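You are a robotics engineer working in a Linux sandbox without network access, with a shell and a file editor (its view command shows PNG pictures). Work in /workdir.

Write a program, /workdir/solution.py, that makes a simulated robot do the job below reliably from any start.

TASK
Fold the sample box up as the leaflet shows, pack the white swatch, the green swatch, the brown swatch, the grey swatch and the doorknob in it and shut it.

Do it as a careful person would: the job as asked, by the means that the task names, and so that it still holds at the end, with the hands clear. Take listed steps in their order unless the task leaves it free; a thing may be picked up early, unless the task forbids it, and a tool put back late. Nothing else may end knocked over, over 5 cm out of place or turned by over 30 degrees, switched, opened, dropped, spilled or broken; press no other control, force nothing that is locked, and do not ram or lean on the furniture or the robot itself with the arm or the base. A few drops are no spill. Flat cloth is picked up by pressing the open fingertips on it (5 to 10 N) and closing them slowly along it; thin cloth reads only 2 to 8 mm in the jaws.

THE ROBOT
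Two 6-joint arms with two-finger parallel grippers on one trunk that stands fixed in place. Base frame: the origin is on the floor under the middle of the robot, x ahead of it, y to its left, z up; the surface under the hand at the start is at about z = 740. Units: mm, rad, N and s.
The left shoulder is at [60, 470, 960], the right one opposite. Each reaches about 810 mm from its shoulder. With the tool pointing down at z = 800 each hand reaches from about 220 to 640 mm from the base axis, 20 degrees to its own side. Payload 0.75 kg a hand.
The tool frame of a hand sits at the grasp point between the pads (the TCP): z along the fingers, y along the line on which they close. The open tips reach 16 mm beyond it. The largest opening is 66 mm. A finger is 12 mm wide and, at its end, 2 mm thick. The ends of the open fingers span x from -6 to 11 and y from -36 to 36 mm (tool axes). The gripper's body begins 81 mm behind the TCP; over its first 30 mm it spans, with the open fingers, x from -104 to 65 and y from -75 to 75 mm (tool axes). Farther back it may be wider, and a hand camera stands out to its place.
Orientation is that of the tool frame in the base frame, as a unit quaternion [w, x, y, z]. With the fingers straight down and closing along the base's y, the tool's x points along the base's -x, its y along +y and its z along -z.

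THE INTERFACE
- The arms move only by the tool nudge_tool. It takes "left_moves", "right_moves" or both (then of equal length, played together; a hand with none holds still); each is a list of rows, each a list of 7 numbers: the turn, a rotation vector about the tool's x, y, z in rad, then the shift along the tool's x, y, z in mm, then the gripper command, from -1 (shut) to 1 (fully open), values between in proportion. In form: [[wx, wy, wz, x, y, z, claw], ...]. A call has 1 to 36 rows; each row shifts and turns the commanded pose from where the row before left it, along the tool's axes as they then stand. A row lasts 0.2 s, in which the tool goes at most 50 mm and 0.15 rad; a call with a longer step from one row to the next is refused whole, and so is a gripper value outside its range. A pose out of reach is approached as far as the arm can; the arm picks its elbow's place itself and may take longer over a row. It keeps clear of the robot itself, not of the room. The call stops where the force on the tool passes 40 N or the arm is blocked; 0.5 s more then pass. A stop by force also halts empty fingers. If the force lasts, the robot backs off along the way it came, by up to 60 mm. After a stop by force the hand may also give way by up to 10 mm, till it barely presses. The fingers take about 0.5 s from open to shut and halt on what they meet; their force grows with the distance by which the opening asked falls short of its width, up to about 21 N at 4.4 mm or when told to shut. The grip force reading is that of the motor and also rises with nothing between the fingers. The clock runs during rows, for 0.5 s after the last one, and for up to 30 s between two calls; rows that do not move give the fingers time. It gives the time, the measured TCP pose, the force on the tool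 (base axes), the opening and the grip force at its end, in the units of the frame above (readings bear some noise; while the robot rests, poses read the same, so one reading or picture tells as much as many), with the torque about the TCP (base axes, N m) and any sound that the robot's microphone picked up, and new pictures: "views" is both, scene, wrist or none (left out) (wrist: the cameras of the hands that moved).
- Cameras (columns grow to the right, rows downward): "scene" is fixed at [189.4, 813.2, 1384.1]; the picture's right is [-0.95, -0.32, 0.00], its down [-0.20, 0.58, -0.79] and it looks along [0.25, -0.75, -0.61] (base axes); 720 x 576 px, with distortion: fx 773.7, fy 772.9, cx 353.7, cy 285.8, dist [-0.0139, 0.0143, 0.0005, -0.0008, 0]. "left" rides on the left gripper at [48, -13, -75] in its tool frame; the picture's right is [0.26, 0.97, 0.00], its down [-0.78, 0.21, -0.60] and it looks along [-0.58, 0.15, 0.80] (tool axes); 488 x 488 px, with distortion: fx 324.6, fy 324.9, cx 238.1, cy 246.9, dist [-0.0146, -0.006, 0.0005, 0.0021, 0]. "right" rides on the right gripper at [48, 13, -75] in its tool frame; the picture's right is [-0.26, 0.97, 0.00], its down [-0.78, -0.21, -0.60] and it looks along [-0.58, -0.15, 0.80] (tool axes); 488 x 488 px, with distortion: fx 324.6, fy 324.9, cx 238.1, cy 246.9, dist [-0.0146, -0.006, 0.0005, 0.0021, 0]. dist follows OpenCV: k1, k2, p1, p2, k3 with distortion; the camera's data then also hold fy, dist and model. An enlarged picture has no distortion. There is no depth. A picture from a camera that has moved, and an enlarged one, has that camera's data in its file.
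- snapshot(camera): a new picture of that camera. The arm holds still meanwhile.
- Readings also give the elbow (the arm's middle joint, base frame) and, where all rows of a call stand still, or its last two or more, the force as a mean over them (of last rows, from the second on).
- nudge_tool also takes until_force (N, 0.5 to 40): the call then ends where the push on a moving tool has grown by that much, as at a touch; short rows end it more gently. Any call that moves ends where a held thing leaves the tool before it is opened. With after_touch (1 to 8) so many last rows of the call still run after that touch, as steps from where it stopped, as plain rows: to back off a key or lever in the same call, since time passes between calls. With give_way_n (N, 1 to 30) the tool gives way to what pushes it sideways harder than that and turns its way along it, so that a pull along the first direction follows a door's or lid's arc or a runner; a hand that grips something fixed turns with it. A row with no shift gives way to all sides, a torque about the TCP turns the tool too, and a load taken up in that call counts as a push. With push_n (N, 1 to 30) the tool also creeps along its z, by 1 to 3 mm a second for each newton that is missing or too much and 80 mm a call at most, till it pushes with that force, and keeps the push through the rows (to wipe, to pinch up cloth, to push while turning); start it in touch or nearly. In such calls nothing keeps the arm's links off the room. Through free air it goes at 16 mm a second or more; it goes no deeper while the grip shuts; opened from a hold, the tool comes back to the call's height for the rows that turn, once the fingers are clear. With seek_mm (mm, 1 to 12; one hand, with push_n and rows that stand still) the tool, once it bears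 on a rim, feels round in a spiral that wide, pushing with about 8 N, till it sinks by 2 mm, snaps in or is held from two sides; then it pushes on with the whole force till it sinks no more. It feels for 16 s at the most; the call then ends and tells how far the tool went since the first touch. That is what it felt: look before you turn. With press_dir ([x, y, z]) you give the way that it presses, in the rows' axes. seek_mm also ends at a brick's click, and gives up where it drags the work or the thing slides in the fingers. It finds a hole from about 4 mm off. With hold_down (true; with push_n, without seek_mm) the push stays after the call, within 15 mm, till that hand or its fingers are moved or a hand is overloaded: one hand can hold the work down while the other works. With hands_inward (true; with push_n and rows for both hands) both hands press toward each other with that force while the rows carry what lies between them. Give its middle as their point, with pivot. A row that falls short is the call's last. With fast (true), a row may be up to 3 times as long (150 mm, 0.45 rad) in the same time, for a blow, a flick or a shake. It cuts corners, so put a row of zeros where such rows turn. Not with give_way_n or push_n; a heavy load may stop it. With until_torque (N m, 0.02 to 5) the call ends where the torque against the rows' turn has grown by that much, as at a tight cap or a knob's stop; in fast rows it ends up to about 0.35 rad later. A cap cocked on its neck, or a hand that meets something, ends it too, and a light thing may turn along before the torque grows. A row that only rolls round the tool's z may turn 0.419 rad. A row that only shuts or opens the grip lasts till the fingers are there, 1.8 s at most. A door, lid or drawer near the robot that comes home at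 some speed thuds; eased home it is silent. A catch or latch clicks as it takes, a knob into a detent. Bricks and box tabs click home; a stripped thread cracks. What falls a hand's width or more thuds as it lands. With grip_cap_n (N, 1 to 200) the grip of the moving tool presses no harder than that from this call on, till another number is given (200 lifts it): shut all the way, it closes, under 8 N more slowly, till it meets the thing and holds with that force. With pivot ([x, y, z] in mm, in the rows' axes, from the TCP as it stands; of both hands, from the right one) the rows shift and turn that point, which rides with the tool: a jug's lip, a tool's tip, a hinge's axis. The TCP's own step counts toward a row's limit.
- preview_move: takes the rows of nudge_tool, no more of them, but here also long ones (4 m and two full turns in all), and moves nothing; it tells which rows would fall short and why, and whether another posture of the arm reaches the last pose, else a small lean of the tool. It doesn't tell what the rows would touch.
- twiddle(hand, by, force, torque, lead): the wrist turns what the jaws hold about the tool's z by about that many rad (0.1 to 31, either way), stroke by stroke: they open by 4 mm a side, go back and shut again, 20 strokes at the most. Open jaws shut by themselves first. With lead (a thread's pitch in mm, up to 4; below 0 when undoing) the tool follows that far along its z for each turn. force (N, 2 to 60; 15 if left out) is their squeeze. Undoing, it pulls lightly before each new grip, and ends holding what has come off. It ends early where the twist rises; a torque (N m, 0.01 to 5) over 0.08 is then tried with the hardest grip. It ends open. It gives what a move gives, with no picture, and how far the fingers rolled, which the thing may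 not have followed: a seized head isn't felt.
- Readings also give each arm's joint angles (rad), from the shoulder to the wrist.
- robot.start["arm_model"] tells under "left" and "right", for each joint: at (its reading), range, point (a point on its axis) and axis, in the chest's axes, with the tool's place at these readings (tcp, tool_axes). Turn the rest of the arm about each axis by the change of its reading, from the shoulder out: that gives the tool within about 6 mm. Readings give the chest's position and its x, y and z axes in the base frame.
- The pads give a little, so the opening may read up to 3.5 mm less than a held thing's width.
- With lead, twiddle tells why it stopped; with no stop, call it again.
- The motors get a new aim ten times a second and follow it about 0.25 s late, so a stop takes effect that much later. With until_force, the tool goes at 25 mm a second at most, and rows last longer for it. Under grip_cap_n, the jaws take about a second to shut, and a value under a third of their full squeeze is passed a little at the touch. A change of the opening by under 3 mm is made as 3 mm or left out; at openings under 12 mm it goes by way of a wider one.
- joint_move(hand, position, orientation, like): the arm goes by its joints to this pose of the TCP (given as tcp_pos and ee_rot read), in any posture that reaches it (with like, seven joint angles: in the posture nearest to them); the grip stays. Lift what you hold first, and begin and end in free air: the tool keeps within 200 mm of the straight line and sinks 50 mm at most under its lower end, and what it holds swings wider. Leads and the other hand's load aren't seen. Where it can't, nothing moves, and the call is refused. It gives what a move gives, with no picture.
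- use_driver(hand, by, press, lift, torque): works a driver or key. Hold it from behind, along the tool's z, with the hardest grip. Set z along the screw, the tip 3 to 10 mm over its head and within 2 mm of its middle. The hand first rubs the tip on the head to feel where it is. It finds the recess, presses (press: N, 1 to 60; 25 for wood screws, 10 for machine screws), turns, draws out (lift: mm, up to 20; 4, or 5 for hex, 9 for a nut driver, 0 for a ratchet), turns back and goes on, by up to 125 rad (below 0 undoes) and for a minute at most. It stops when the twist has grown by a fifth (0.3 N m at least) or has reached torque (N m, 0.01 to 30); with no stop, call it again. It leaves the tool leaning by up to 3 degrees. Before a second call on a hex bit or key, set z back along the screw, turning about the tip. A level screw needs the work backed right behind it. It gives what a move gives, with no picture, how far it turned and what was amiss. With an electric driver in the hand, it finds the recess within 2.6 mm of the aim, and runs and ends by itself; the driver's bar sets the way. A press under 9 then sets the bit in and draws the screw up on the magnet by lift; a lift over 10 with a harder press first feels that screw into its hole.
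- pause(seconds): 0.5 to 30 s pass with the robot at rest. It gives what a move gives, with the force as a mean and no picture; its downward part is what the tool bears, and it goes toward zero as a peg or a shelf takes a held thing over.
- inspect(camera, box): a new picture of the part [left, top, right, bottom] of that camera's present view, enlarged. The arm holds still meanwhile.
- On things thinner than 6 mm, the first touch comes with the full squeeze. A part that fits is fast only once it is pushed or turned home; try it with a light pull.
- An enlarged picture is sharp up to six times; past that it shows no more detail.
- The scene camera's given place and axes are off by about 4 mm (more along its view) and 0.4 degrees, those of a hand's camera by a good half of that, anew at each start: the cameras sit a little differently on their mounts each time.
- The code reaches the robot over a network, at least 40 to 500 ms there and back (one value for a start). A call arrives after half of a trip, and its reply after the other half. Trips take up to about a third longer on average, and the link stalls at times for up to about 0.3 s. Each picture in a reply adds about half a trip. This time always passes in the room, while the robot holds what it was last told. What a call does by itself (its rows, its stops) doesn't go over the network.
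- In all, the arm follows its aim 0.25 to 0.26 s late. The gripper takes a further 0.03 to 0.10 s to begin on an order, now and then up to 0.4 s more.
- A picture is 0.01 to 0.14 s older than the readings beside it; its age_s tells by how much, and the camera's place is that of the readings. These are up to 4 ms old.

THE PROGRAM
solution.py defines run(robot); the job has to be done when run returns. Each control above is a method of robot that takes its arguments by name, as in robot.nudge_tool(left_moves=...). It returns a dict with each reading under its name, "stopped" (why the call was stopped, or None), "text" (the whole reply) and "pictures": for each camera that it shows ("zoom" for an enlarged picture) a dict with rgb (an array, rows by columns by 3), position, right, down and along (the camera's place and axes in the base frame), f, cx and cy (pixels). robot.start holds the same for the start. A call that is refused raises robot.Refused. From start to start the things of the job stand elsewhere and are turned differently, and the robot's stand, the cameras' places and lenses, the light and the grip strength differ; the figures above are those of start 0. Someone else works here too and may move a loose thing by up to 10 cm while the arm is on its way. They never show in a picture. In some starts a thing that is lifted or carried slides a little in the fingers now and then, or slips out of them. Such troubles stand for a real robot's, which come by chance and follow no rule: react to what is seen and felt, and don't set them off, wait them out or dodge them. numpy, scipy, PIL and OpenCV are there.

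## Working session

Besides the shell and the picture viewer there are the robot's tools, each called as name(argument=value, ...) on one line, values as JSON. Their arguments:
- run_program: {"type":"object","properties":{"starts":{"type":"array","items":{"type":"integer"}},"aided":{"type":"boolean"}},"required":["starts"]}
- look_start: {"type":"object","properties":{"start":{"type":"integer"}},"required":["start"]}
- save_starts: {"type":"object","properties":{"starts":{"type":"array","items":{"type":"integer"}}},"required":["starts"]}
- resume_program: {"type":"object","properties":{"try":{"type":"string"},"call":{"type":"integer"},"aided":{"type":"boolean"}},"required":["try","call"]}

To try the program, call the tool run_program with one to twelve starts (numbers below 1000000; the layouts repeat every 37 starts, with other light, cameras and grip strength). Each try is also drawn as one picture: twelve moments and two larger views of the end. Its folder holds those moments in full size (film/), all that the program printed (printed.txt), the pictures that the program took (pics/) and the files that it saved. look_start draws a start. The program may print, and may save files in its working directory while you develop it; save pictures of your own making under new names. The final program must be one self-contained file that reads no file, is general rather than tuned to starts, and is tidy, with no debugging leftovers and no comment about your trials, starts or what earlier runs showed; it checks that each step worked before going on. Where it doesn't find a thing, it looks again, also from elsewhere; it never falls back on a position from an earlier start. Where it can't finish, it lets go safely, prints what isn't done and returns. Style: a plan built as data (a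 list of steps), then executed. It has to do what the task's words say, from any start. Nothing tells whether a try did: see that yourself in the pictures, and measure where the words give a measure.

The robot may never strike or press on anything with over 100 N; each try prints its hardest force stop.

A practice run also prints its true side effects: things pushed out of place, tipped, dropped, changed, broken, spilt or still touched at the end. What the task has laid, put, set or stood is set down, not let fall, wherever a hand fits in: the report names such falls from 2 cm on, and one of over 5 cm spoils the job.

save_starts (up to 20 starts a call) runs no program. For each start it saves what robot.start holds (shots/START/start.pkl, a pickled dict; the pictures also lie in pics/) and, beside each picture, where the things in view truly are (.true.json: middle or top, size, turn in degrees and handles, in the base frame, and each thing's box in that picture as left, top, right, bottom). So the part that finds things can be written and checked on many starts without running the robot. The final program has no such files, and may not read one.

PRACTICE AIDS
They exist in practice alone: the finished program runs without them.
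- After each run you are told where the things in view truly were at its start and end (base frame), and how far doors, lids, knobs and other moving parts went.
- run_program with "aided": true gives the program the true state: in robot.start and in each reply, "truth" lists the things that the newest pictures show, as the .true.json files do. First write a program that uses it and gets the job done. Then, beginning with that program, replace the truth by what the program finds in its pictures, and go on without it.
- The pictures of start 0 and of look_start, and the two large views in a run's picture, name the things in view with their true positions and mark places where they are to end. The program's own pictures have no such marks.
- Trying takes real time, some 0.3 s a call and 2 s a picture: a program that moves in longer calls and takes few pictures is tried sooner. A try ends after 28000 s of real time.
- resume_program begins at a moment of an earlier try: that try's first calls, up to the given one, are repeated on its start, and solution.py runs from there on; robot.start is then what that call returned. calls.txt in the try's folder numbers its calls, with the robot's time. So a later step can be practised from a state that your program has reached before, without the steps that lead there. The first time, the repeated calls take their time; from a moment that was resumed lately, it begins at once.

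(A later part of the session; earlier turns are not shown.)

run_program(starts=[0,5,12,32], aided=true)

```text
start 0: the program ran to its end; ended at 688 s after 336 calls; force stops 0; side effects: none; picture: runs/063_start0/film.png
truly, at the start (base frame, mm): sample box middle [403.0, 48.0, 741.0], turned 162.0 degrees; white swatch middle [587.0, 275.0, 749.0], turned 50.0 degrees; sample box inside top [402.0, 47.0, 743.0], turned 162.0 degrees; green swatch middle [374.0, 354.0, 749.0], turned -99.0 degrees; brown swatch middle [550.0, 411.0, 749.0], turned 48.0 degrees; grey swatch middle [320.0, -428.0, 749.0], turned -66.0 degrees; doorknob middle [465.0, -490.0, 751.0], turned -36.0 degrees; sample box back wall middle [367.0, -63.0, 741.0], turned to -0.0 degrees (shut 90.0, open 0.0); sample box right front ear middle [313.0, 200.0, 741.0], turned to -0.0 degrees (shut 90.0, open 0.0); sample box lid middle [333.0, -170.0, 741.0], turned to 0.0 degrees (shut 90.0, open 0.0); sample box right side middle [277.0, 89.0, 741.0], turned to 0.0 degrees (shut 90.0, open 0.0); sample box right back ear middle [241.0, -23.0, 741.0], turned to 0.0 degrees (shut 90.0, open 0.0); sample box right lid wing middle [216.0, -136.0, 741.0], turned to 0.0 degrees (shut 90.0, open 0.0); sample box front wall middle [439.0, 160.0, 741.0], turned to -0.0 degrees (shut 90.0, open 0.0); sample box wall top middle [447.0, 187.0, 741.0], turned to -0.0 degrees (shut 90.0, open 0.0); sample box inner wall middle [456.0, 214.0, 741.0], turned to -0.0 degrees (shut 90.0, open 0.0)
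truly, at the end (base frame, mm): sample box middle [402.0, 76.0, 742.0], turned -180.0 degrees; white swatch middle [402.0, 457.0, 749.0], turned -135.0 degrees; sample box inside top [402.0, 74.0, 743.0], turned -180.0 degrees; green swatch middle [296.0, 415.0, 749.0], turned 180.0 degrees; brown swatch middle [550.0, 411.0, 749.0], turned 48.0 degrees; grey swatch middle [551.0, -403.0, 749.0], turned 45.0 degrees; doorknob middle [465.0, -490.0, 751.0], turned -36.0 degrees; sample box right front ear middle [319.0, 171.0, 772.0], turned to 76.6 degrees (shut 90.0, open 0.0); sample box inner wall middle [402.0, 234.0, 770.0], turned to 1.4 degrees (shut 90.0, open 0.0); sample box left front ear middle [487.0, 171.0, 773.0], turned to 76.8 degrees (shut 90.0, open 0.0); sample box right back ear middle [319.0, -12.0, 772.0], turned to 90.7 degrees (shut 90.0, open 0.0); sample box front wall middle [402.0, 193.0, 742.0], turned to -0.0 degrees (shut 90.0, open 0.0); sample box lid middle [403.0, -153.0, 741.0], turned to 0.0 degrees (shut 90.0, open 0.0); sample box back wall middle [402.0, -41.0, 742.0], turned to -0.0 degrees (shut 90.0, open 0.0); sample box left back ear middle [487.0, -12.0, 773.0], turned to 90.3 degrees (shut 90.0, open 0.0); sample box wall top middle [402.0, 220.0, 745.0], turned to 60.5 degrees (shut 90.0, open 0.0)
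truly, parts that move: sample box back wall turns from 90 (shut) to 0 (open) degrees: -0 at the start, -0.5 to 0.2 on the way, -0 at the end; sample box right front ear turns from 90 (shut) to 0 (open) degrees: -0 at the start, -1.4 to 131.8 on the way, 76.6 at the end; sample box lid turns from 90 (shut) to 0 (open) degrees: 0 at the start, 0 to 0.5 on the way, 0 at the end; sample box right side turns from 90 (shut) to 0 (open) degrees: 0 at the start, 0 to 135 on the way, 79 at the end; sample box right back ear turns from 90 (shut) to 0 (open) degrees: 0 at the start, -1.4 to 154.6 on the way, 90.7 at the end; sample box right lid wing turns from 90 (shut) to 0 (open) degrees: 0 at the start, 0 to 0 on the way, 0 at the end; sample box front wall turns from 90 (shut) to 0 (open) degrees: -0 at the start, -1 to 0.2 on the way, -0 at the end; sample box wall top turns from 90 (shut) to 0 (open) degrees: -0 at the start, -0.1 to 112 on the way, 60.5 at the end
Trying to raise the first side wall: the left arm cannot follow its path.
Trying to raise the front wall and lock it over the ears: there is no way to reach the place.
Trying to raise the front wall and lock it over the ears: there is no way to reach the place.

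start 5: the program ran to its end; ended at 976 s after 484 calls; force stops 2, the hardest at 44 N; side effects: sample box is still touched; sample box roll is still touched; sample box inner is still touched; sample box left side is still touched; picture: runs/063_start5/film.png
truly, at the start (base frame, mm): sample box middle [357.0, 118.0, 741.0], turned -178.0 degrees; white swatch middle [325.0, 518.0, 749.0], turned 135.0 degrees; sample box inside top [357.0, 117.0, 743.0], turned -178.0 degrees; green swatch middle [339.0, 406.0, 749.0], turned -78.0 degrees; brown swatch middle [530.0, 363.0, 749.0], turned -118.0 degrees; grey swatch middle [374.0, -381.0, 749.0], turned 57.0 degrees; doorknob middle [305.0, -473.0, 751.0], turned -180.0 degrees; sample box lid middle [365.0, -111.0, 741.0], turned to 0.0 degrees (shut 90.0, open 0.0); sample box back wall middle [361.0, 1.0, 741.0], turned to -0.0 degrees (shut 90.0, open 0.0); sample box right lid wing middle [243.0, -119.0, 741.0], turned to 0.0 degrees (shut 90.0, open 0.0); sample box left lid wing middle [487.0, -110.0, 741.0], turned to 0.0 degrees (shut 90.0, open 0.0); sample box lid flap middle [369.0, -218.0, 741.0], turned to 0.0 degrees (shut 90.0, open 0.0); sample box left back ear middle [493.0, 6.0, 741.0], turned to 0.0 degrees (shut 90.0, open 0.0); sample box inner wall middle [351.0, 293.0, 741.0], turned to -0.0 degrees (shut 90.0, open 0.0); sample box wall top middle [352.0, 264.0, 741.0], turned to -0.0 degrees (shut 90.0, open 0.0); sample box right side middle [225.0, 113.0, 741.0], turned to 0.0 degrees (shut 90.0, open 0.0)
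truly, at the end (base frame, mm): sample box middle [389.0, 81.0, 741.0], turned 179.0 degrees; white swatch middle [325.0, 518.0, 749.0], turned 135.0 degrees; sample box inside top [389.0, 79.0, 743.0], turned 179.0 degrees; green swatch middle [400.0, 416.0, 749.0], turned 179.0 degrees; brown swatch middle [506.0, 432.0, 749.0], turned -135.0 degrees; grey swatch middle [415.0, -445.0, 749.0], turned 44.0 degrees; doorknob middle [305.0, -473.0, 751.0], turned -180.0 degrees; sample box inner wall middle [390.0, 158.0, 821.0], turned to -3.4 degrees (shut 90.0, open 0.0); sample box wall top middle [390.0, 170.0, 796.0], turned to 26.1 degrees (shut 90.0, open 0.0); sample box left side middle [499.0, 80.0, 767.0], turned to 83.9 degrees (shut 90.0, open 0.0); sample box left back ear middle [469.0, -10.0, 770.0], turned to 86.4 degrees (shut 90.0, open 0.0); sample box front wall middle [390.0, 172.0, 767.0], turned to 91.4 degrees (shut 90.0, open 0.0); sample box left front ear middle [471.0, 162.0, 770.0], turned to 101.9 degrees (shut 90.0, open 0.0); sample box right front ear middle [304.0, 166.0, 775.0], turned to 97.1 degrees (shut 90.0, open 0.0); sample box back wall middle [388.0, -36.0, 741.0], turned to 0.0 degrees (shut 90.0, open 0.0); sample box right side middle [275.0, 82.0, 766.0], turned to 72.3 degrees (shut 90.0, open 0.0)
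truly, parts that move: sample box lid turns from 90 (shut) to 0 (open) degrees: 0 at the start, 0 to 0.7 on the way, 0 at the end; sample box back wall turns from 90 (shut) to 0 (open) degrees: -0 at the start, -2.7 to 0.5 on the way, 0 at the end; sample box right lid wing turns from 90 (shut) to 0 (open) degrees: 0 at the start, 0 to 0.2 on the way, 0.2 at the end; sample box left lid wing turns from 90 (shut) to 0 (open) degrees: 0 at the start, 0 to 0.3 on the way, 0.3 at the end; sample box lid flap turns from 90 (shut) to 0 (open) degrees: 0 at the start, 0 to 0.1 on the way, 0.1 at the end; sample box left back ear turns from 90 (shut) to 0 (open) degrees: 0 at the start, -0.6 to 154.1 on the way, 86.4 at the end; sample box inner wall turns from 90 (shut) to 0 (open) degrees: -0 at the start, -5 to 14.8 on the way, -3.4 at the end; sample box wall top turns from 90 (shut) to 0 (open) degrees: -0 at the start, -0.1 to 111.6 on the way, 26.1 at the end
Trying to raise the front wall and lock it over the ears: the left hand did not get where it was sent.
Trying to raise the front wall and lock it over the ears: the left hand met something hard.
Trying to raise the front wall and lock it over the ears: the left hand met something hard.

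start 12: the program ran to its end; ended at 1161 s after 594 calls; force stops 0; side effects: none; picture: runs/063_start12/film.png
truly, at the start (base frame, mm): sample box middle [489.0, 51.0, 741.0], turned 161.0 degrees; white swatch middle [454.0, 350.0, 749.0], turned -45.0 degrees; sample box inside top [489.0, 49.0, 743.0], turned 161.0 degrees; green swatch middle [363.0, 464.0, 749.0], turned -105.0 degrees; brown swatch middle [560.0, 413.0, 749.0], turned 32.0 degrees; grey swatch middle [668.0, -374.0, 749.0], turned 164.0 degrees; doorknob middle [405.0, -400.0, 751.0], turned -79.0 degrees; sample box right front ear middle [402.0, 204.0, 741.0], turned to -0.0 degrees (shut 90.0, open 0.0); sample box right lid wing middle [299.0, -130.0, 741.0], turned to 0.0 degrees (shut 90.0, open 0.0); sample box right back ear middle [327.0, -17.0, 741.0], turned to 0.0 degrees (shut 90.0, open 0.0); sample box lid middle [415.0, -166.0, 741.0], turned to 0.0 degrees (shut 90.0, open 0.0); sample box back wall middle [452.0, -60.0, 741.0], turned to -0.0 degrees (shut 90.0, open 0.0); sample box right side middle [364.0, 93.0, 741.0], turned to 0.0 degrees (shut 90.0, open 0.0); sample box wall top middle [536.0, 189.0, 741.0], turned to -0.0 degrees (shut 90.0, open 0.0); sample box inner wall middle [545.0, 216.0, 741.0], turned to -0.0 degrees (shut 90.0, open 0.0); sample box front wall middle [527.0, 162.0, 741.0], turned to -0.0 degrees (shut 90.0, open 0.0)
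truly, at the end (base frame, mm): sample box middle [407.0, -13.0, 741.0], turned -180.0 degrees; white swatch middle [466.0, 504.0, 749.0], turned -134.0 degrees; sample box inside top [407.0, -14.0, 743.0], turned -180.0 degrees; green swatch middle [363.0, 464.0, 749.0], turned -105.0 degrees; brown swatch middle [560.0, 413.0, 749.0], turned 32.0 degrees; grey swatch middle [668.0, -374.0, 749.0], turned 164.0 degrees; sample box right back ear middle [330.0, -101.0, 768.0], turned to 90.4 degrees (shut 90.0, open 0.0); sample box wall top middle [407.0, 76.0, 793.0], turned to 83.8 degrees (shut 90.0, open 0.0); sample box right lid wing middle [309.0, -210.0, 838.0], turned to 96.1 degrees (shut 90.0, open 0.0); sample box lid middle [409.0, -217.0, 820.0], turned to -0.6 degrees (shut 90.0, open 0.0); sample box back wall middle [408.0, -125.0, 756.0], turned to 35.0 degrees (shut 90.0, open 0.0); sample box right side middle [300.0, -13.0, 767.0], turned to 88.9 degrees (shut 90.0, open 0.0); sample box left back ear middle [486.0, -100.0, 768.0], turned to 89.4 degrees (shut 90.0, open 0.0); sample box left lid wing middle [508.0, -208.0, 838.0], turned to 96.8 degrees (shut 90.0, open 0.0); sample box inner wall middle [407.0, 72.0, 768.0], turned to 95.3 degrees (shut 90.0, open 0.0); sample box left side middle [514.0, -12.0, 767.0], turned to 88.9 degrees (shut 90.0, open 0.0)
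truly, parts that move: sample box right front ear turns from 90 (shut) to 0 (open) degrees: -0 at the start, -1.3 to 131.3 on the way, 89.6 at the end; sample box right lid wing turns from 90 (shut) to 0 (open) degrees: 0 at the start, 0 to 164.5 on the way, 96.1 at the end; sample box right back ear turns from 90 (shut) to 0 (open) degrees: 0 at the start, -1.3 to 154.9 on the way, 90.4 at the end; sample box lid turns from 90 (shut) to 0 (open) degrees: 0 at the start, -0.6 to 3.3 on the way, -0.6 at the end; sample box back wall turns from 90 (shut) to 0 (open) degrees: -0 at the start, -1.7 to 35 on the way, 35 at the end; sample box right side turns from 90 (shut) to 0 (open) degrees: 0 at the start, 0 to 133.8 on the way, 88.9 at the end; sample box wall top turns from 90 (shut) to 0 (open) degrees: -0 at the start, -0.2 to 111.8 on the way, 83.8 at the end; sample box inner wall turns from 90 (shut) to 0 (open) degrees: -0 at the start, -1.2 to 109.5 on the way, 95.3 at the end
^^^^^^^^^^^^^^^^^^^^^^^^
  File "/workdir/sol.py", line 527, in outline_of
    bare = (sample(mask.astype('f4'), beyond) < 0.3).all(1)
            ~~~~~~^^^^^^^^^^^^^^^^^^^^^^^^^^^
  File "/workdir/sol.py", line 472, in sample
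    rows = pixels.reshape(len(pixels), -1, 2).astype('f4')
           ~~~~~~~~~~~~~~^^^^^^^^^^^^^^^^^^^^
ValueError: cannot reshape array of size 0 into shape (0,newaxis,2)

start 32: the program ran to its end; ended at 1432 s after 684 calls; force stops 0; side effects: none; picture: runs/063_start32/film.png
truly, at the start (base frame, mm): sample box middle [395.0, 26.0, 741.0], turned 163.0 degrees; white swatch middle [417.0, 339.0, 749.0], turned -98.0 degrees; sample box inside top [394.0, 24.0, 743.0], turned 163.0 degrees; green swatch middle [586.0, 224.0, 749.0], turned -74.0 degrees; brown swatch middle [659.0, 382.0, 749.0], turned -87.0 degrees; grey swatch middle [376.0, -442.0, 749.0], turned 142.0 degrees; doorknob middle [559.0, -306.0, 751.0], turned -173.0 degrees; sample box lid middle [329.0, -194.0, 741.0], turned to 0.0 degrees (shut 90.0, open 0.0); sample box back wall middle [361.0, -87.0, 741.0], turned to -0.0 degrees (shut 90.0, open 0.0); sample box left lid wing middle [445.0, -232.0, 741.0], turned to 0.0 degrees (shut 90.0, open 0.0); sample box right front ear middle [302.0, 176.0, 741.0], turned to -0.0 degrees (shut 90.0, open 0.0); sample box left back ear middle [488.0, -124.0, 741.0], turned to 0.0 degrees (shut 90.0, open 0.0); sample box right side middle [268.0, 63.0, 741.0], turned to 0.0 degrees (shut 90.0, open 0.0); sample box front wall middle [428.0, 138.0, 741.0], turned to -0.0 degrees (shut 90.0, open 0.0); sample box wall top middle [437.0, 166.0, 741.0], turned to -0.0 degrees (shut 90.0, open 0.0); sample box inner wall middle [445.0, 193.0, 741.0], turned to -0.0 degrees (shut 90.0, open 0.0)
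truly, at the end (base frame, mm): sample box right back ear middle [323.0, -101.0, 767.0], turned to 89.8 degrees (shut 90.0, open 0.0); sample box back wall middle [401.0, -105.0, 767.0], turned to 90.3 degrees (shut 90.0, open 0.0); sample box right front ear middle [326.0, 76.0, 767.0], turned to 89.6 degrees (shut 90.0, open 0.0); sample box wall top middle [404.0, 75.0, 793.0], turned to 84.0 degrees (shut 90.0, open 0.0); sample box front wall middle [404.0, 78.0, 767.0], turned to 89.5 degrees (shut 90.0, open 0.0); sample box inner wall middle [404.0, 71.0, 768.0], turned to 95.2 degrees (shut 90.0, open 0.0); sample box lid flap middle [404.0, 68.0, 773.0], turned to 90.9 degrees (shut 90.0, open 0.0); sample box right lid wing middle [302.0, -13.0, 773.0], turned to 96.1 degrees (shut 90.0, open 0.0); sample box lid middle [402.0, -19.0, 793.0], turned to 89.3 degrees (shut 90.0, open 0.0); sample box right side middle [295.0, -12.0, 767.0], turned to 89.2 degrees (shut 90.0, open 0.0)
truly, parts that move: sample box lid turns from 90 (shut) to 0 (open) degrees: 0 at the start, -0.8 to 89.3 on the way, 89.3 at the end; sample box back wall turns from 90 (shut) to 0 (open) degrees: -0 at the start, -0.5 to 90.5 on the way, 90.3 at the end; sample box left lid wing turns from 90 (shut) to 0 (open) degrees: 0 at the start, 0 to 160.9 on the way, 94.4 at the end; sample box right front ear turns from 90 (shut) to 0 (open) degrees: -0 at the start, -1.1 to 132.3 on the way, 89.6 at the end; sample box left back ear turns from 90 (shut) to 0 (open) degrees: 0 at the start, -6.8 to 153.8 on the way, 89.8 at the end; sample box right side turns from 90 (shut) to 0 (open) degrees: 0 at the start, 0 to 134.8 on the way, 89.2 at the end; sample box front wall turns from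 90 (shut) to 0 (open) degrees: -0 at the start, -0.4 to 90.4 on the way, 89.5 at the end; sample box wall top turns from 90 (shut) to 0 (open) degrees: -0 at the start, -0.1 to 111.3 on the way, 84 at the end
The box is folded, packed and shut.
```

```bash
cd /workdir; grep -E "^(==|!!!)" runs/063_start32/log.txt | cut -c1-260; echo; grep -E "^(!!!)" runs/063_start{0,5,12}/log.txt | cut -c1-260
```

```text
== 0 find the blank and gauge the arms t0 c0 box(395,26,-17,t0) 
== 1 see that the white swatch is out of the way t48 c21 box(395,26,-17,t0) 
== 2 see that the green swatch is out of the way t89 c44 box(395,26,-17,t0) 
== 3 see that the brown swatch is out of the way t113 c58 box(395,26,-17,t0) 
== 4 see that the grey swatch is out of the way t113 c58 box(395,26,-17,t0) 
== 5 see that the doorknob is out of the way t113 c58 box(395,26,-17,t0) 
== 6 raise the first side wall t141 c72 box(395,26,-17,t0) 
== 7 raise the near side wall t234 c120 box(396,27,-17,t0) fS=81
== 8 raise the far side wall t354 c182 box(427,73,-1,t0) nS=79 fS=79
== 9 turn in the far front ear t354 c182 box(427,73,-1,t0) nS=79 fS=79
== 10 turn in the near front ear t409 c205 box(398,68,9,t0) nS=79 fS=81 fFE=77
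== 11 turn in the far back ear t445 c221 box(398,68,9,t0) nS=79 fS=81 nFE=77 fFE=77
== 12 turn in the near back ear t509 c251 box(400,-16,0,t0) nS=79 fS=81 nFE=77 fFE=77 fBE=90
== 13 crease the top of the front wall t548 c267 box(401,-17,0,t0) nS=80 fS=81 nFE=77 fFE=77 nBE=91 fBE=90
== 14 raise the front wall and lock it over the ears t658 c322 box(408,72,-1,t0) nS=79 fS=81 nFE=77 fFE=77 nBE=91 fBE=90 T=60
== 15 fold in the far wing t808 c393 box(397,70,3,t0) nS=89 fS=89 nFE=90 fFE=90 nBE=91 fBE=86 F=90 T=84 I=95
== 16 fold in the near wing t912 c448 box(400,36,-1,t0) nS=89 fS=89 nFE=90 fFE=90 nBE=90 fBE=86 F=90 T=84 I=95 fW=94
== 17 fold in the tuck flap t1020 c504 box(444,44,0,t0) nS=89 fS=89 nFE=90 fFE=90 nBE=90 fBE=86 F=90 T=84 I=95 nW=98 fW=94
== 18 raise the back wall and the lid t1098 c542 box(448,48,0,t0) nS=89 fS=89 nFE=90 fFE=90 nBE=90 fBE=86 F=90 T=84 I=95 nW=98 fW=94 LF=67
== 19 pack the white swatch t1158 c565 box(402,-14,-1,t0) nS=89 fS=89 nFE=90 fFE=90 nBE=90 fBE=86 F=90 T=84 I=95 nW=96 fW=94 LF=67
== 20 pack the green swatch t1190 c581 box(402,-14,-1,t0) nS=89 fS=89 nFE=90 fFE=90 nBE=90 fBE=89 F=90 T=84 I=95 B=34 nW=96 fW=94 LF=67
== 21 pack the brown swatch t1224 c597 box(402,-14,-1,t0) nS=89 fS=89 nFE=90 fFE=90 nBE=90 fBE=89 F=90 T=84 I=95 B=34 nW=96 fW=94 LF=67
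== 22 pack the grey swatch t1261 c615 box(402,-14,-1,t0) nS=89 fS=89 nFE=90 fFE=90 nBE=89 fBE=89 F=90 T=84 I=95 B=34 nW=96 fW=94 LF=67
== 23 pack the doorknob t1296 c632 box(402,-14,-1,t0) nS=89 fS=89 nFE=90 fFE=90 nBE=89 fBE=89 F=90 T=84 I=95 B=34 nW=96 fW=94 LF=67
== 24 shut the lid t1323 c647 box(402,-14,-1,t0) nS=89 fS=89 nFE=90 fFE=90 nBE=89 fBE=89 F=90 T=84 I=95 B=34 nW=96 fW=94 LF=67
!!! The box is folded, packed and shut.  c684
== end t1432 c684 real 1691 box(402,-14,-1,t0) nS=89 fS=89 nFE=90 fFE=90 nBE=90 fBE=90 F=90 T=84 I=95 B=90 L=89 nW=96 fW=94 LF=91 white(450,15,752 y0.0 t0)? green(358,16,752 y180.0 t0)? brown(350,-62,752 y-92.0 t0)? grey (454,-55,752 y88.0 t0)? doork(405,-61,7

runs/063_start0/log.txt:!!! Trying to raise the first side wall: the left arm cannot follow its path. schedule:384<move:937<stroke:1367<crease_flap:1404<first_side:1416<carry_out:2051 c116
runs/063_start0/log.txt:!!! Trying to raise the front wall and lock it over the ears: there is no way to reach the place. choose:1015<__init__:1473<roll_front:1569<carry_out:2051 c326
runs/063_start0/log.txt:!!! Trying to raise the front wall and lock it over the ears: there is no way to reach the place. choose:1015<__init__:1473<roll_front:1569<carry_out:2051 c336
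runs/063_start5/log.txt:!!! Trying to raise the front wall and lock it over the ears: the left hand did not get where it was sent. move:962<squeeze_tabs:1558<roll_front:1587<carry_out:2051 c368
runs/063_start5/log.txt:!!! Trying to raise the front wall and lock it over the ears: the left hand met something hard. move:958<roll_front:1577<carry_out:2051 c439
runs/063_start5/log.txt:!!! Trying to raise the front wall and lock it over the ears: the left hand met something hard. move:958<roll_front:1577<carry_out:2051 c484
```

View /workdir/runs/063_start32/film.png

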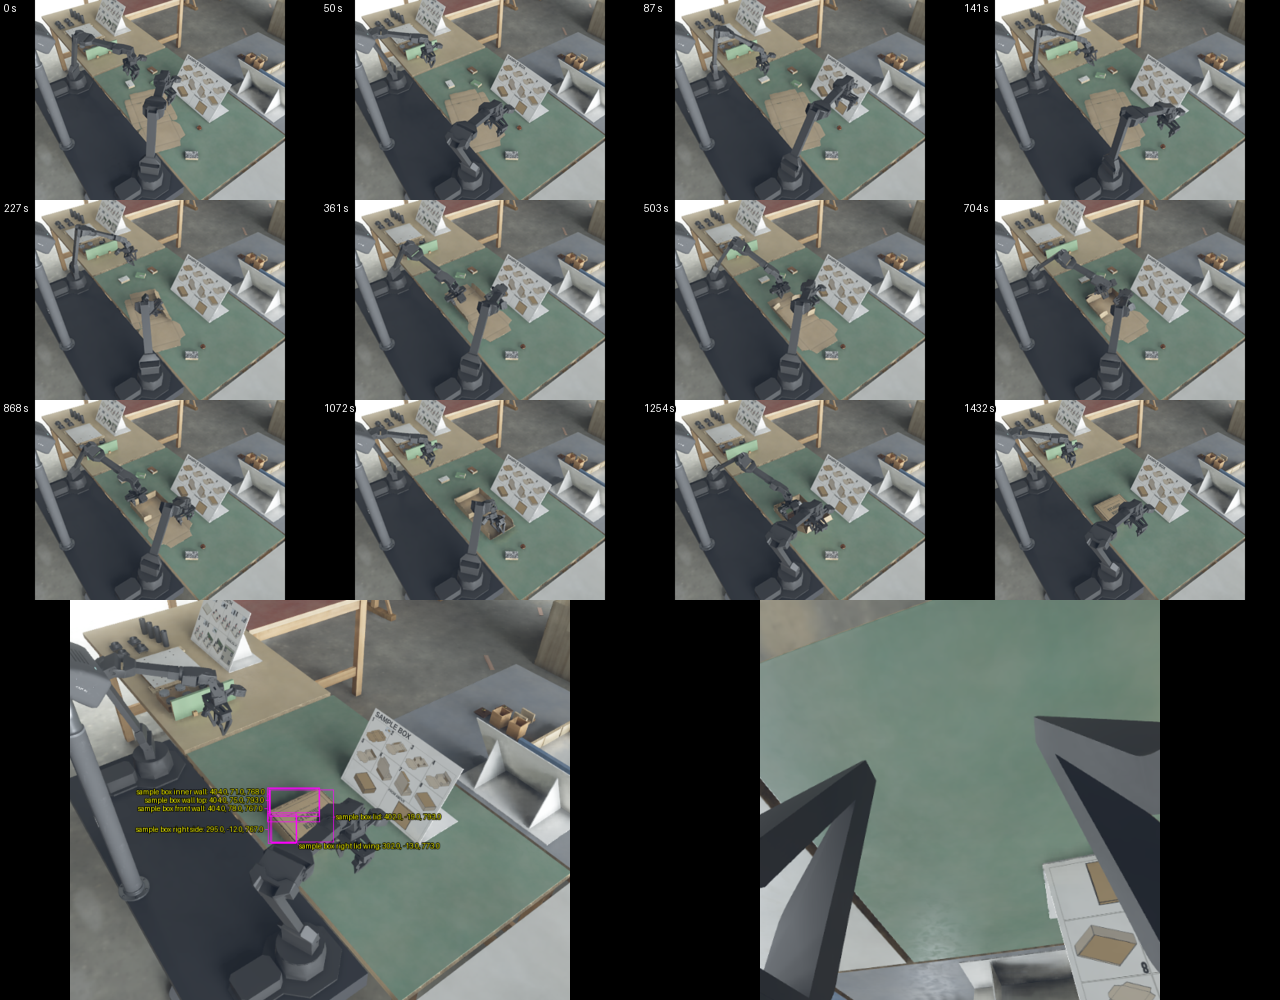

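```bash
cd /workdir && cat > lg.sh <<'E'
# lg.sh run_start step [maxlines]
awk -v s="$2" '/^== /{p=($2==s)} p' runs/$1*/log.txt | sed 's/\. / /g; s/\.\]/]/g; s/  */ /g; s/\[ /[/g' | head -${3:-400} | cut -c1-${4:-210}
E
bash lg.sh 063_start5 14 62
```

```text
== 14 raise the front wall and lock it over the ears t624 c321 box(399,75,0,t0) nS=77 fS=78 nFE=76 fFE=77 nBE=91 fBE=90 T=60
 choice roll_front:1566<carry_out:2051 l (-1,) c0
 choice roll_front:1567<carry_out:2051 l (-1,) c0
 choice __init__:1473<roll_front:1569 r (6, 35, 30, -1) c44
 travel:1057<approach:1150 r c322 tip[102 -31 77] e[-2 -0 -1] w66.0 f[-13 -12 2] 
 see#73 r ok n30 w0 [4.3 -0.8 -0.1] 
 land:971<__init__:1475 r c324 tip[105 -32 22] e[1 -1 -0] w66.0 f[-0 1 2] box(399,75,0,t0) nS=77 fS=78 nFE=76 fFE=77 fBE=90 T=60 
 land:972<__init__:1475 r c325 tip[105 -28 12] e[1 2 4] w66.0 f[-13 -12 5] box(399,76,0,t0) nS=77 fS=78 nFE=76 fFE=77 fBE=87 T=60 
 press:968<land:973 r c326 tip[105 -28 11] e[-0 0 -0] w65.5 f[8 7 9] 
 press:968<land:975 r c327 tip[104 -28 11] e[-1 -0 -0] w64.9 f[-4 -4 18] 
 hold:1485<roll_front:1570 r c328 tip[92 -30 9] e[2 -2 -0] w39.1 f[3 2 12] box(399,75,0,t0) nS=77 fS=87 nFE=76 fFE=77 fBE=87 T=60 
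 travel:1057<approach:1150 l c330 tip[-29 179 70] e[1 -1 0] w43.0 f[0 0 3] box(399,74,0,t0) fS=87 nFE=76 fFE=77 fBE=87 T=60 
 see#74 l ok n39 w0 [6 -0.6 -0.2] fBE 91/87~4
 pinch:1215<lift_front:1537 l c332 tip[-28 159 31] e[2 0 1] w43.0 f[-4 3 5] box(399,74,0,t0) nS=77 fS=87 nFE=76 fFE=77 fBE=87 T=60 
 pinch:1216<lift_front:1537 l c333 tip[-30 158 30] e[0 -0 -0] w2.1 f[1 1 5] 
 lift_front:1539<roll_front:1572 l c334 tip[-30 93 73] e[-0 6 -3] w2.1 f[-9 14 2] box(398,73,0,t0) nS=75 fS=86 nFE=81 fFE=86 fBE=87 F=63 T=66 
 wait 5 c335 w2.1 39.8 box(398,72,0,t0) nS=75 fS=86 nFE=81 fFE=86 fBE=87 F=64 T=65
 lift_front:1542<roll_front:1572 l c336 tip[-30 117 142] e[0 0 -0] w43.0 f[1 -0 -5] box(398,72,0,t0) fS=86 nFE=77 fFE=80 fBE=87 F=34 T=58 
 see#75 l ok n36 w0 [4.7 0.6 0.2] fFE 76/80~5 fBE 91/87~5
 travel:1057<approach:1150 l c338 tip[0 148 101] e[0 -0 -0] w66.0 f[0 0 3] 
 see#76 l ok n79 w0 [4 -1.5 0.3] fFE 76/80~5 fBE 91/87~5
 roll_front:1577<carry_out:2051 l c340 tip[1 85 46] e[1 10 -7] w55.9 f[-4 13 11] box(399,66,2,t0) nS=80 fS=86 nFE=93 fFE=85 fBE=87 F=54 T=96 I=6 
 hold:1485<roll_front:1578 r c341 tip[95 -33 9] e[4 -8 -1] w37.5 f[5 3 15] box(399,66,2,t0) nS=81 fS=88 nFE=94 fFE=86 fBE=87 F=54 T=98 I=7 
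 release:1489<roll_front:1579 r c342 tip[108 -33 10] e[3 -8 -1] w66.0 f[-12 -16 17] box(399,63,2,t0) nS=82 fS=86 nFE=94 fFE=85 fBE=87 F=52 T=98 I=7 
 leave:982<release:1490 r c343 tip[110 -32 97] e[3 1 6] w66.0 f[10 10 -5] box(386,50,1,t0) nS=83 fS=87 nFE=93 fFE=85 fBE=87 F=49 T=100 I=8 
 choice __init__:1473<roll_front:1581 r (6, -35, -10, 1) c2
 travel:1057<approach:1150 r c344 tip[-105 -30 80] e[-1 -0 2] w66.0 f[8 13 -4] box(386,49,1,t0) nS=84 fS=87 nFE=92 fFE=85 fBE=87 F=49 T=101 I=8 
 see#77 r ok n39 w0 [5.3 1.1 0 ] nFE 100/92~5 fFE 90/85~5 F 86/49~5 T 73/101~5 I 3/8~4
 travel:1057<approach:1156 r c346 tip[-104 -31 78] e[1 -0 1] w66.0 f[4 8 -3] box(387,49,1,t0) nS=84 fS=87 nFE=92 fFE=85 nBE=91 F=49 T=101 I=8 
 land:971<__init__:1475 r c347 tip[-103 -31 20] e[1 -1 -1] w66.0 f[-1 0 2] box(387,49,1,t1) nS=84 fS=87 nFE=92 fFE=85 nBE=91 F=48 T=101 I=8 
 land:972<__init__:1475 r c348 tip[-103 -31 9] e[1 -1 3] w65.5 f[-2 -2 6] 
 press:968<land:973 r c349 tip[-103 -31 9] e[0 -0 -0] w65.5 f[0 2 12] box(387,49,1,t0) nS=84 fS=87 nFE=92 fFE=85 nBE=91 F=48 T=102 I=8 
 press:968<land:975 r c350 tip[-103 -31 8] e[0 -0 -0] w65.3 f[-1 -0 18] box(387,49,1,t0) nS=84 fS=87 nFE=93 fFE=85 nBE=91 F=49 T=102 I=8 
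 hold:1485<roll_front:1582 r c351 tip[-91 -32 7] e[-2 -1 0] w38.4 f[-6 -10 20] box(386,48,0,t0) nS=88 fS=88 nFE=86 fFE=85 nBE=91 F=48 T=102 I=8 
 roll_front:1583<carry_out:2051 l c352 tip[6 88 21] e[6 9 4] w49.5 f[-10 15 14] box(386,48,0,t0) nS=89 fS=87 nFE=100 fFE=108 nBE=91 F=61 T=100 I=9 
 release:1489<roll_front:1585 r c353 tip[-103 -30 8] e[0 1 0] w65.8 f[4 7 6] box(386,48,0,t0) nS=88 fS=87 nFE=99 fFE=107 nBE=91 F=62 T=100 I=8 
 leave:982<release:1490 r c354 tip[-103 -30 89] e[1 1 1] w66.0 f[1 1 -4] box(387,41,1,t0) nS=88 fS=86 nFE=97 fFE=104 nBE=91 F=60 T=100 I=8 
 choice hold_down:1233<roll_front:1586 r (3, 40, 40, 150) c7
 travel:1057<approach:1150 r c355 tip[1 -21 76] e[1 -1 0] w0.0 f[0 1 4] box(387,41,1,t0) fS=86 nFE=97 fFE=104 nBE=91 fBE=87 F=60 T=100 I=8 
 see#78 r none n0 w2 [4.3 9.1 0 ] fS 90/86~2 nFE 90/97~2 fFE 90/104~2 fBE 91/87~6 F 90/60~2 T 97/100~2 I 50/8~2
 land:971<hold_down:1235 r c357 tip[1 -19 21] e[1 1 1] w0.0 f[-6 -7 4] 
 land:972<hold_down:1235 r c358 tip[0 -19 8] e[0 1 2] w0.0 f[-6 -7 6] box(387,40,1,t0) fS=86 nFE=96 fFE=104 nBE=91 fBE=87 F=60 T=100 I=8 
 press:968<land:973 r c359 tip[0 -19 7] e[-0 0 -0] w0.0 f[0 -2 11] 
 press:968<land:975 r c360 tip[0 -19 7] e[0 -0 -0] w0.0 f[3 1 29] box(387,40,1,t0) fS=86 nFE=97 fFE=104 nBE=91 fBE=87 F=60 T=100 I=8 
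 ! stop: stopped in row 6 (left hand): the held thing left the tool; the commanded pose is now the measured one
 squeeze_tabs:1550<roll_front:1587 l c363 tip[5 84 5] e[5 6 -1] w29.2 f[6 0 6] box(387,40,1,t0) fS=78 nFE=83 fFE=83 nBE=91 fBE=87 F=67 T=65 
 squeeze_tabs:1555<roll_front:1587 l c364 tip[5 86 12] e[5 4 7] w19.6 f[4 -4 -1] box(387,40,1,t0) fS=78 nFE=84 fFE=84 nBE=91 fBE=87 F=71 T=50 
 wait 3 c365 w18.6 0.0 box(387,40,1,t0) fS=78 nFE=84 fFE=84 nBE=91 fBE=87 F=71 T=49
 squeeze_tabs:1555<roll_front:1587 l c366 tip[6 83 22] e[6 -0 16] w2.5 f[-3 4 -4] box(387,40,1,t0) fS=77 nFE=88 fFE=88 nBE=91 fBE=87 F=86 T=15 I=-5 
 wait 3 c367 w2.3 0.0 box(388,40,1,t0) fS=77 nFE=89 fFE=89 nBE=91 fBE=87 F=87 T=12 I=-5
 squeeze_tabs:1558<roll_front:1587 l c368 tip[7 82 21] e[7 -6 18] w2.3 f[0 -1 28] box(388,40,1,t0) fS=77 nFE=89 fFE=89 nBE=91 fBE=87 F=86 T=11 I=-4 
!!! Trying to raise the front wall and lock it over the ears: the left hand did not get where it was sent move:962<squeeze_tabs:1558<roll_front:1587<carry_out:2051 c368
 let_go:1171<carry_out:2056 l c369 tip[11 84 25] e[4 2 4] w22.3 f[-0 1 -7] box(388,40,1,t0) fS=77 nFE=84 fFE=84 nBE=91 fBE=87 F=71 T=30 
 let_go:1172<carry_out:2056 l c370 tip[10 86 87] e[4 2 5] w22.1 f[2 0 -5] box(388,40,1,t0) nS=76 fS=76 fFE=82 nBE=91 fBE=87 F=64 T=39 
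 let_go:1174<carry_out:2056 l c371 tip[9 85 147] e[3 1 5] w22.1 f[2 -1 -5] box(388,40,1,t0) nS=76 fS=76 fFE=77 nBE=91 fBE=87 F=48 T=39 
 let_go:1171<carry_out:2056 r c372 tip[4 -14 23] e[3 5 16] w0.0 f[0 -1 -6] 
 let_go:1172<carry_out:2056 r c373 tip[5 -54 67] e[1 3 13] w0.0 f[8 7 -6] 
 let_go:1174<carry_out:2056 r c374 tip[5 -55 128] e[1 3 15] w0.0 f[1 0 -5] box(388,40,1,t0) fS=76 nFE=77 fFE=77 nBE=91 fBE=87 F=48 T=39 
 travel:1057<park:1061 l c375 tip[-98 329 227] e[2 1 2] w22.1 f[5 -4 1] box(388,40,1,t0) nS=76 fS=76 fFE=77 nBE=91 fBE=87 F=48 T=39 
 travel:1057<park:1061 r c376 tip[-114 -424 228] e[-2 0 4] w0.0 f[5 3 1] box(388,40,1,t0) nFE=77 fFE=77 F=48 T=39 
 see#79 s ok n95 w0 [4.7 4.4 -0.5] nFE 90/77~6 fFE 90/77~6 F 89/48~6 T 97/39~6 I 50/-0~6
 choice view:1106<find_box:1129 l (10, 0, 320) c0
```

```bash
cd /workdir && bash lg.sh 063_start32 14 90 | sed -n '20,75p' | sed 's/nBE=[0-9]* fBE=[0-9]*//'
```

```text
 travel:1057<approach:1150 l c338 tip[-28 179 72] e[2 -1 2] w43.2 f[7 -4 -4] box(402,79,0,t0) fS=88 nFE=77 fFE=77 fBE=86 T=60 
 see#75 l ok n37 w0 [-1.2 0.9 0.2] nFE 74/77~3 fBE 91/86~5
 pinch:1215<lift_front:1537 l c340 tip[-29 158 32] e[1 0 2] w43.2 f[-4 3 4] box(402,79,0,t0) nS=79 fS=88 nFE=77 fFE=77 fBE=86 T=60 
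 pinch:1216<lift_front:1537 l c341 tip[-29 158 31] e[1 0 1] w2.0 f[-6 3 3] 
 lift_front:1539<roll_front:1572 l c342 tip[-30 91 73] e[-0 5 -3] w2.0 f[-9 14 2] box(401,77,0,t0) nS=76 fS=88 nFE=81 fFE=87 fBE=86 F=64 T=66 
 wait 5 c343 w2.0 38.9 box(401,77,0,t0) nS=76 fS=88 nFE=82 fFE=87 fBE=86 F=64 T=66
 lift_front:1542<roll_front:1572 l c344 tip[-30 117 141] e[0 0 -1] w43.2 f[-0 -0 -5] box(401,77,0,t0) fS=88 nFE=77 fFE=83 fBE=86 F=34 T=60 
 see#76 l ok n36 w0 [-1.6 2.3 0.5] nFE 74/77~3 fFE 76/83~6 fBE 91/86~5
 travel:1057<approach:1150 l c346 tip[1 148 102] e[1 -1 -0] w66.0 f[2 -1 5] 
 see#77 l ok n68 w0 [-3.1 0.8 0.8] nFE 74/77~3 fFE 76/83~6 fBE 91/86~5
 roll_front:1577<carry_out:2051 l c348 tip[-1 74 48] e[-1 -2 -5] w45.2 f[-2 4 3] box(399,74,2,t0) nS=82 fS=88 nFE=111 fFE=90 fBE=86 F=90 T=72 I=3 
 hold:1485<roll_front:1578 r c349 tip[92 -31 9] e[1 -4 -0] w38.9 f[8 6 15] 
 release:1489<roll_front:1579 r c350 tip[103 -32 10] e[-2 -4 -1] w66.0 f[-13 -14 18] box(398,73,2,t0) nS=82 fS=88 nFE=111 fFE=90 fBE=86 F=90 T=74 I=3 
 leave:982<release:1490 r c351 tip[104 -35 91] e[1 -3 1] w66.0 f[1 2 -5] box(397,69,2,t0) nS=82 fS=87 nFE=106 fFE=89 fBE=86 F=86 T=76 I=3 
 choice __init__:1473<roll_front:1581 r (6, -35, -10, 1) c3
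 travel:1057<approach:1150 r c352 tip[-105 -30 77] e[-1 0 -1] w66.0 f[7 12 -3] box(396,68,2,t0) nS=82 fS=87 nFE=104 fFE=89 fBE=86 F=85 T=77 I=4 
 see#78 r ok n29 w0 [-0.1 0.6 0.5] nFE 100/104~5 nBE 93/91~6 T 73/77~5
 travel:1057<approach:1156 r c354 tip[-103 -31 77] e[1 -0 0] w66.0 f[7 13 -2] box(396,68,2,t0) nS=82 fS=87 nFE=104 fFE=89 nBE=91 F=85 T=78 I=4 
 land:971<__init__:1475 r c355 tip[-104 -31 23] e[1 -1 1] w66.0 f[0 1 3] box(396,67,2,t0) nS=83 fS=87 nFE=104 fFE=89 nBE=91 F=85 T=78 I=4 
 land:972<__init__:1475 r c356 tip[-103 -31 10] e[1 -1 4] w65.3 f[-4 -10 8] 
 press:968<land:973 r c357 tip[-103 -31 10] e[0 -0 -0] w65.3 f[-4 -5 12] 
 press:968<land:975 r c358 tip[-103 -31 10] e[0 0 -0] w64.7 f[1 4 20] 
 hold:1485<roll_front:1582 r c359 tip[-91 -31 9] e[-2 -0 0] w38.9 f[-7 -9 21] box(396,67,2,t0) nS=89 fS=87 nFE=89 fFE=89 nBE=91 F=85 T=78 I=4 
 ! stop: stopped in row 15 (left hand): the held thing left the tool; the commanded pose is now the measured one
 roll_front:1583<carry_out:2051 l c362 tip[3 79 20] e[3 -0 3] w28.7 f[4 -3 4] box(396,67,2,t0) nS=90 fS=91 nFE=90 fFE=90 nBE=91 F=90 T=98 I=52 
 release:1489<roll_front:1585 r c363 tip[-101 -32 10] e[2 -1 1] w66.0 f[8 12 -3] box(397,68,3,t0) nS=90 fS=91 nFE=90 fFE=90 nBE=91 F=90 T=98 I=52 
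 leave:982<release:1490 r c364 tip[-99 -31 103] e[2 2 13] w65.7 f[1 1 -5] 
 choice hold_down:1233<roll_front:1586 r (3, 40, 40, 150) c8
 travel:1057<approach:1150 r c365 tip[3 -17 91] e[3 3 15] w0.0 f[0 3 3] box(397,69,3,t0) fS=91 nFE=90 fFE=90  F=90 T=98 I=52 
 see#79 r none n22 w6 [-1.1 -0.4 -0.5] fBE 91/86~6
 land:971<hold_down:1235 r c367 tip[-1 -17 21] e[-1 3 1] w0.0 f[-6 -6 4] box(397,69,3,t0) nS=90 fS=91 nFE=90 fFE=90 fBE=86 F=90 T=98 I=52 
 land:972<hold_down:1235 r c368 tip[-1 -18 9] e[-1 2 3] w0.0 f[-9 -8 6] 
 press:968<land:973 r c369 tip[-0 -18 9] e[0 0 -0] w0.0 f[1 1 9] 
 press:968<land:975 r c370 tip[-0 -18 8] e[0 0 -0] w0.0 f[-4 -3 29] 
 squeeze_tabs:1550<roll_front:1587 l c371 tip[4 80 12] e[4 1 6] w30.0 f[-6 7 10] box(397,69,3,t0) nS=90 fS=91 nFE=90 fFE=90 fBE=86 F=90 T=98 I=54 
 squeeze_tabs:1555<roll_front:1587 l c372 tip[4 83 13] e[4 1 0] w23.8 f[10 -10 -12] box(397,69,3,t0) nS=90 fS=91 nFE=90 fFE=90 fBE=86 F=89 T=96 I=63 
 wait 3 c373 w23.4 0.0 box(397,69,3,t0) nS=90 fS=91 nFE=90 fFE=90 fBE=86 F=89 T=95 I=65
 squeeze_tabs:1555<roll_front:1587 l c374 tip[4 83 13] e[4 0 1] w23.4 f[5 -5 -20] box(397,69,3,t0) nS=90 fS=91 nFE=90 fFE=90 fBE=86 F=89 T=94 I=66 
 wait 3 c375 w21.8 0.0 box(397,69,3,t0) nS=90 fS=90 nFE=90 fFE=90 fBE=86 F=89 T=89 I=73
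 squeeze_tabs:1555<roll_front:1587 l c376 tip[3 87 15] e[3 2 2] w16.8 f[6 -10 -17] box(397,70,3,t0) nS=89 fS=90 nFE=90 fFE=90 fBE=86 F=89 T=77 I=92 
 wait 3 c377 w8.2 0.0 box(397,70,3,t0) nS=88 fS=89 nFE=90 fFE=90 fBE=86 F=90 T=71 I=109
 squeeze_tabs:1558<roll_front:1587 l c378 tip[3 91 14] e[3 3 3] w8.2 f[4 -3 12] box(397,70,3,t0) nS=88 fS=89 nFE=90 fFE=90 fBE=86 F=90 T=72 I=108 
 roll_front:1589<carry_out:2051 l c379 tip[5 86 16] e[5 -2 6] w39.9 f[1 -0 -6] box(397,70,3,t0) nS=89 fS=89 nFE=90 fFE=90 fBE=86 F=90 T=80 I=99 
 ! heard: click, click
 leave:982<roll_front:1590 l c380 tip[10 85 103] e[5 -1 7] w39.9 f[-0 -1 -5] 
 see#80 l ok n30 w0 [-1.8 1.1 -0 ] T 90/80~2 I 90/99~2
 roll_front:1599<carry_out:2051 l c382 tip[4 88 86] e[4 0 6] w0.0 f[0 0 4] box(397,70,3,t0) nS=89 fS=89 nFE=90 fFE=90 F=90 T=80 I=99 
 land:971<roll_front:1600 l c383 tip[4 88 76] e[4 -0 6] w0.0 f[1 -0 4] 
 land:972<roll_front:1600 l c384 tip[1 89 56] e[1 1 1] w0.0 f[0 -1 5] 
 press:968<land:973 l c385 tip[2 89 56] e[0 0 -0] w0.0 f[-0 -0 12] 
 press:968<land:975 l c386 tip[2 89 55] e[-0 -0 -0] w0.0 f[1 -2 22] box(397,70,3,t0) nS=89 fS=89 nFE=90 fFE=90 F=90 T=81 I=98 
 wait 3 c387 w0.0 0.0 box(397,70,3,t0) nS=89 fS=89 nFE=90 fFE=90 F=90 T=84 I=95
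 leave:982<roll_front:1602 l c388 tip[4 90 126] e[2 1 1] w0.0 f[-1 -1 -6] 
 leave:982<roll_front:1603 r c389 tip[0 -20 89] e[0 -1 0] w0.0 f[0 -0 -5] 
 see#81 l none n17 w0 [-1.8 1.1 -0 ] T 90/84~2 I 90/95~2
 choice view:1106<check:1141 l (10, 0, 280) c0
```

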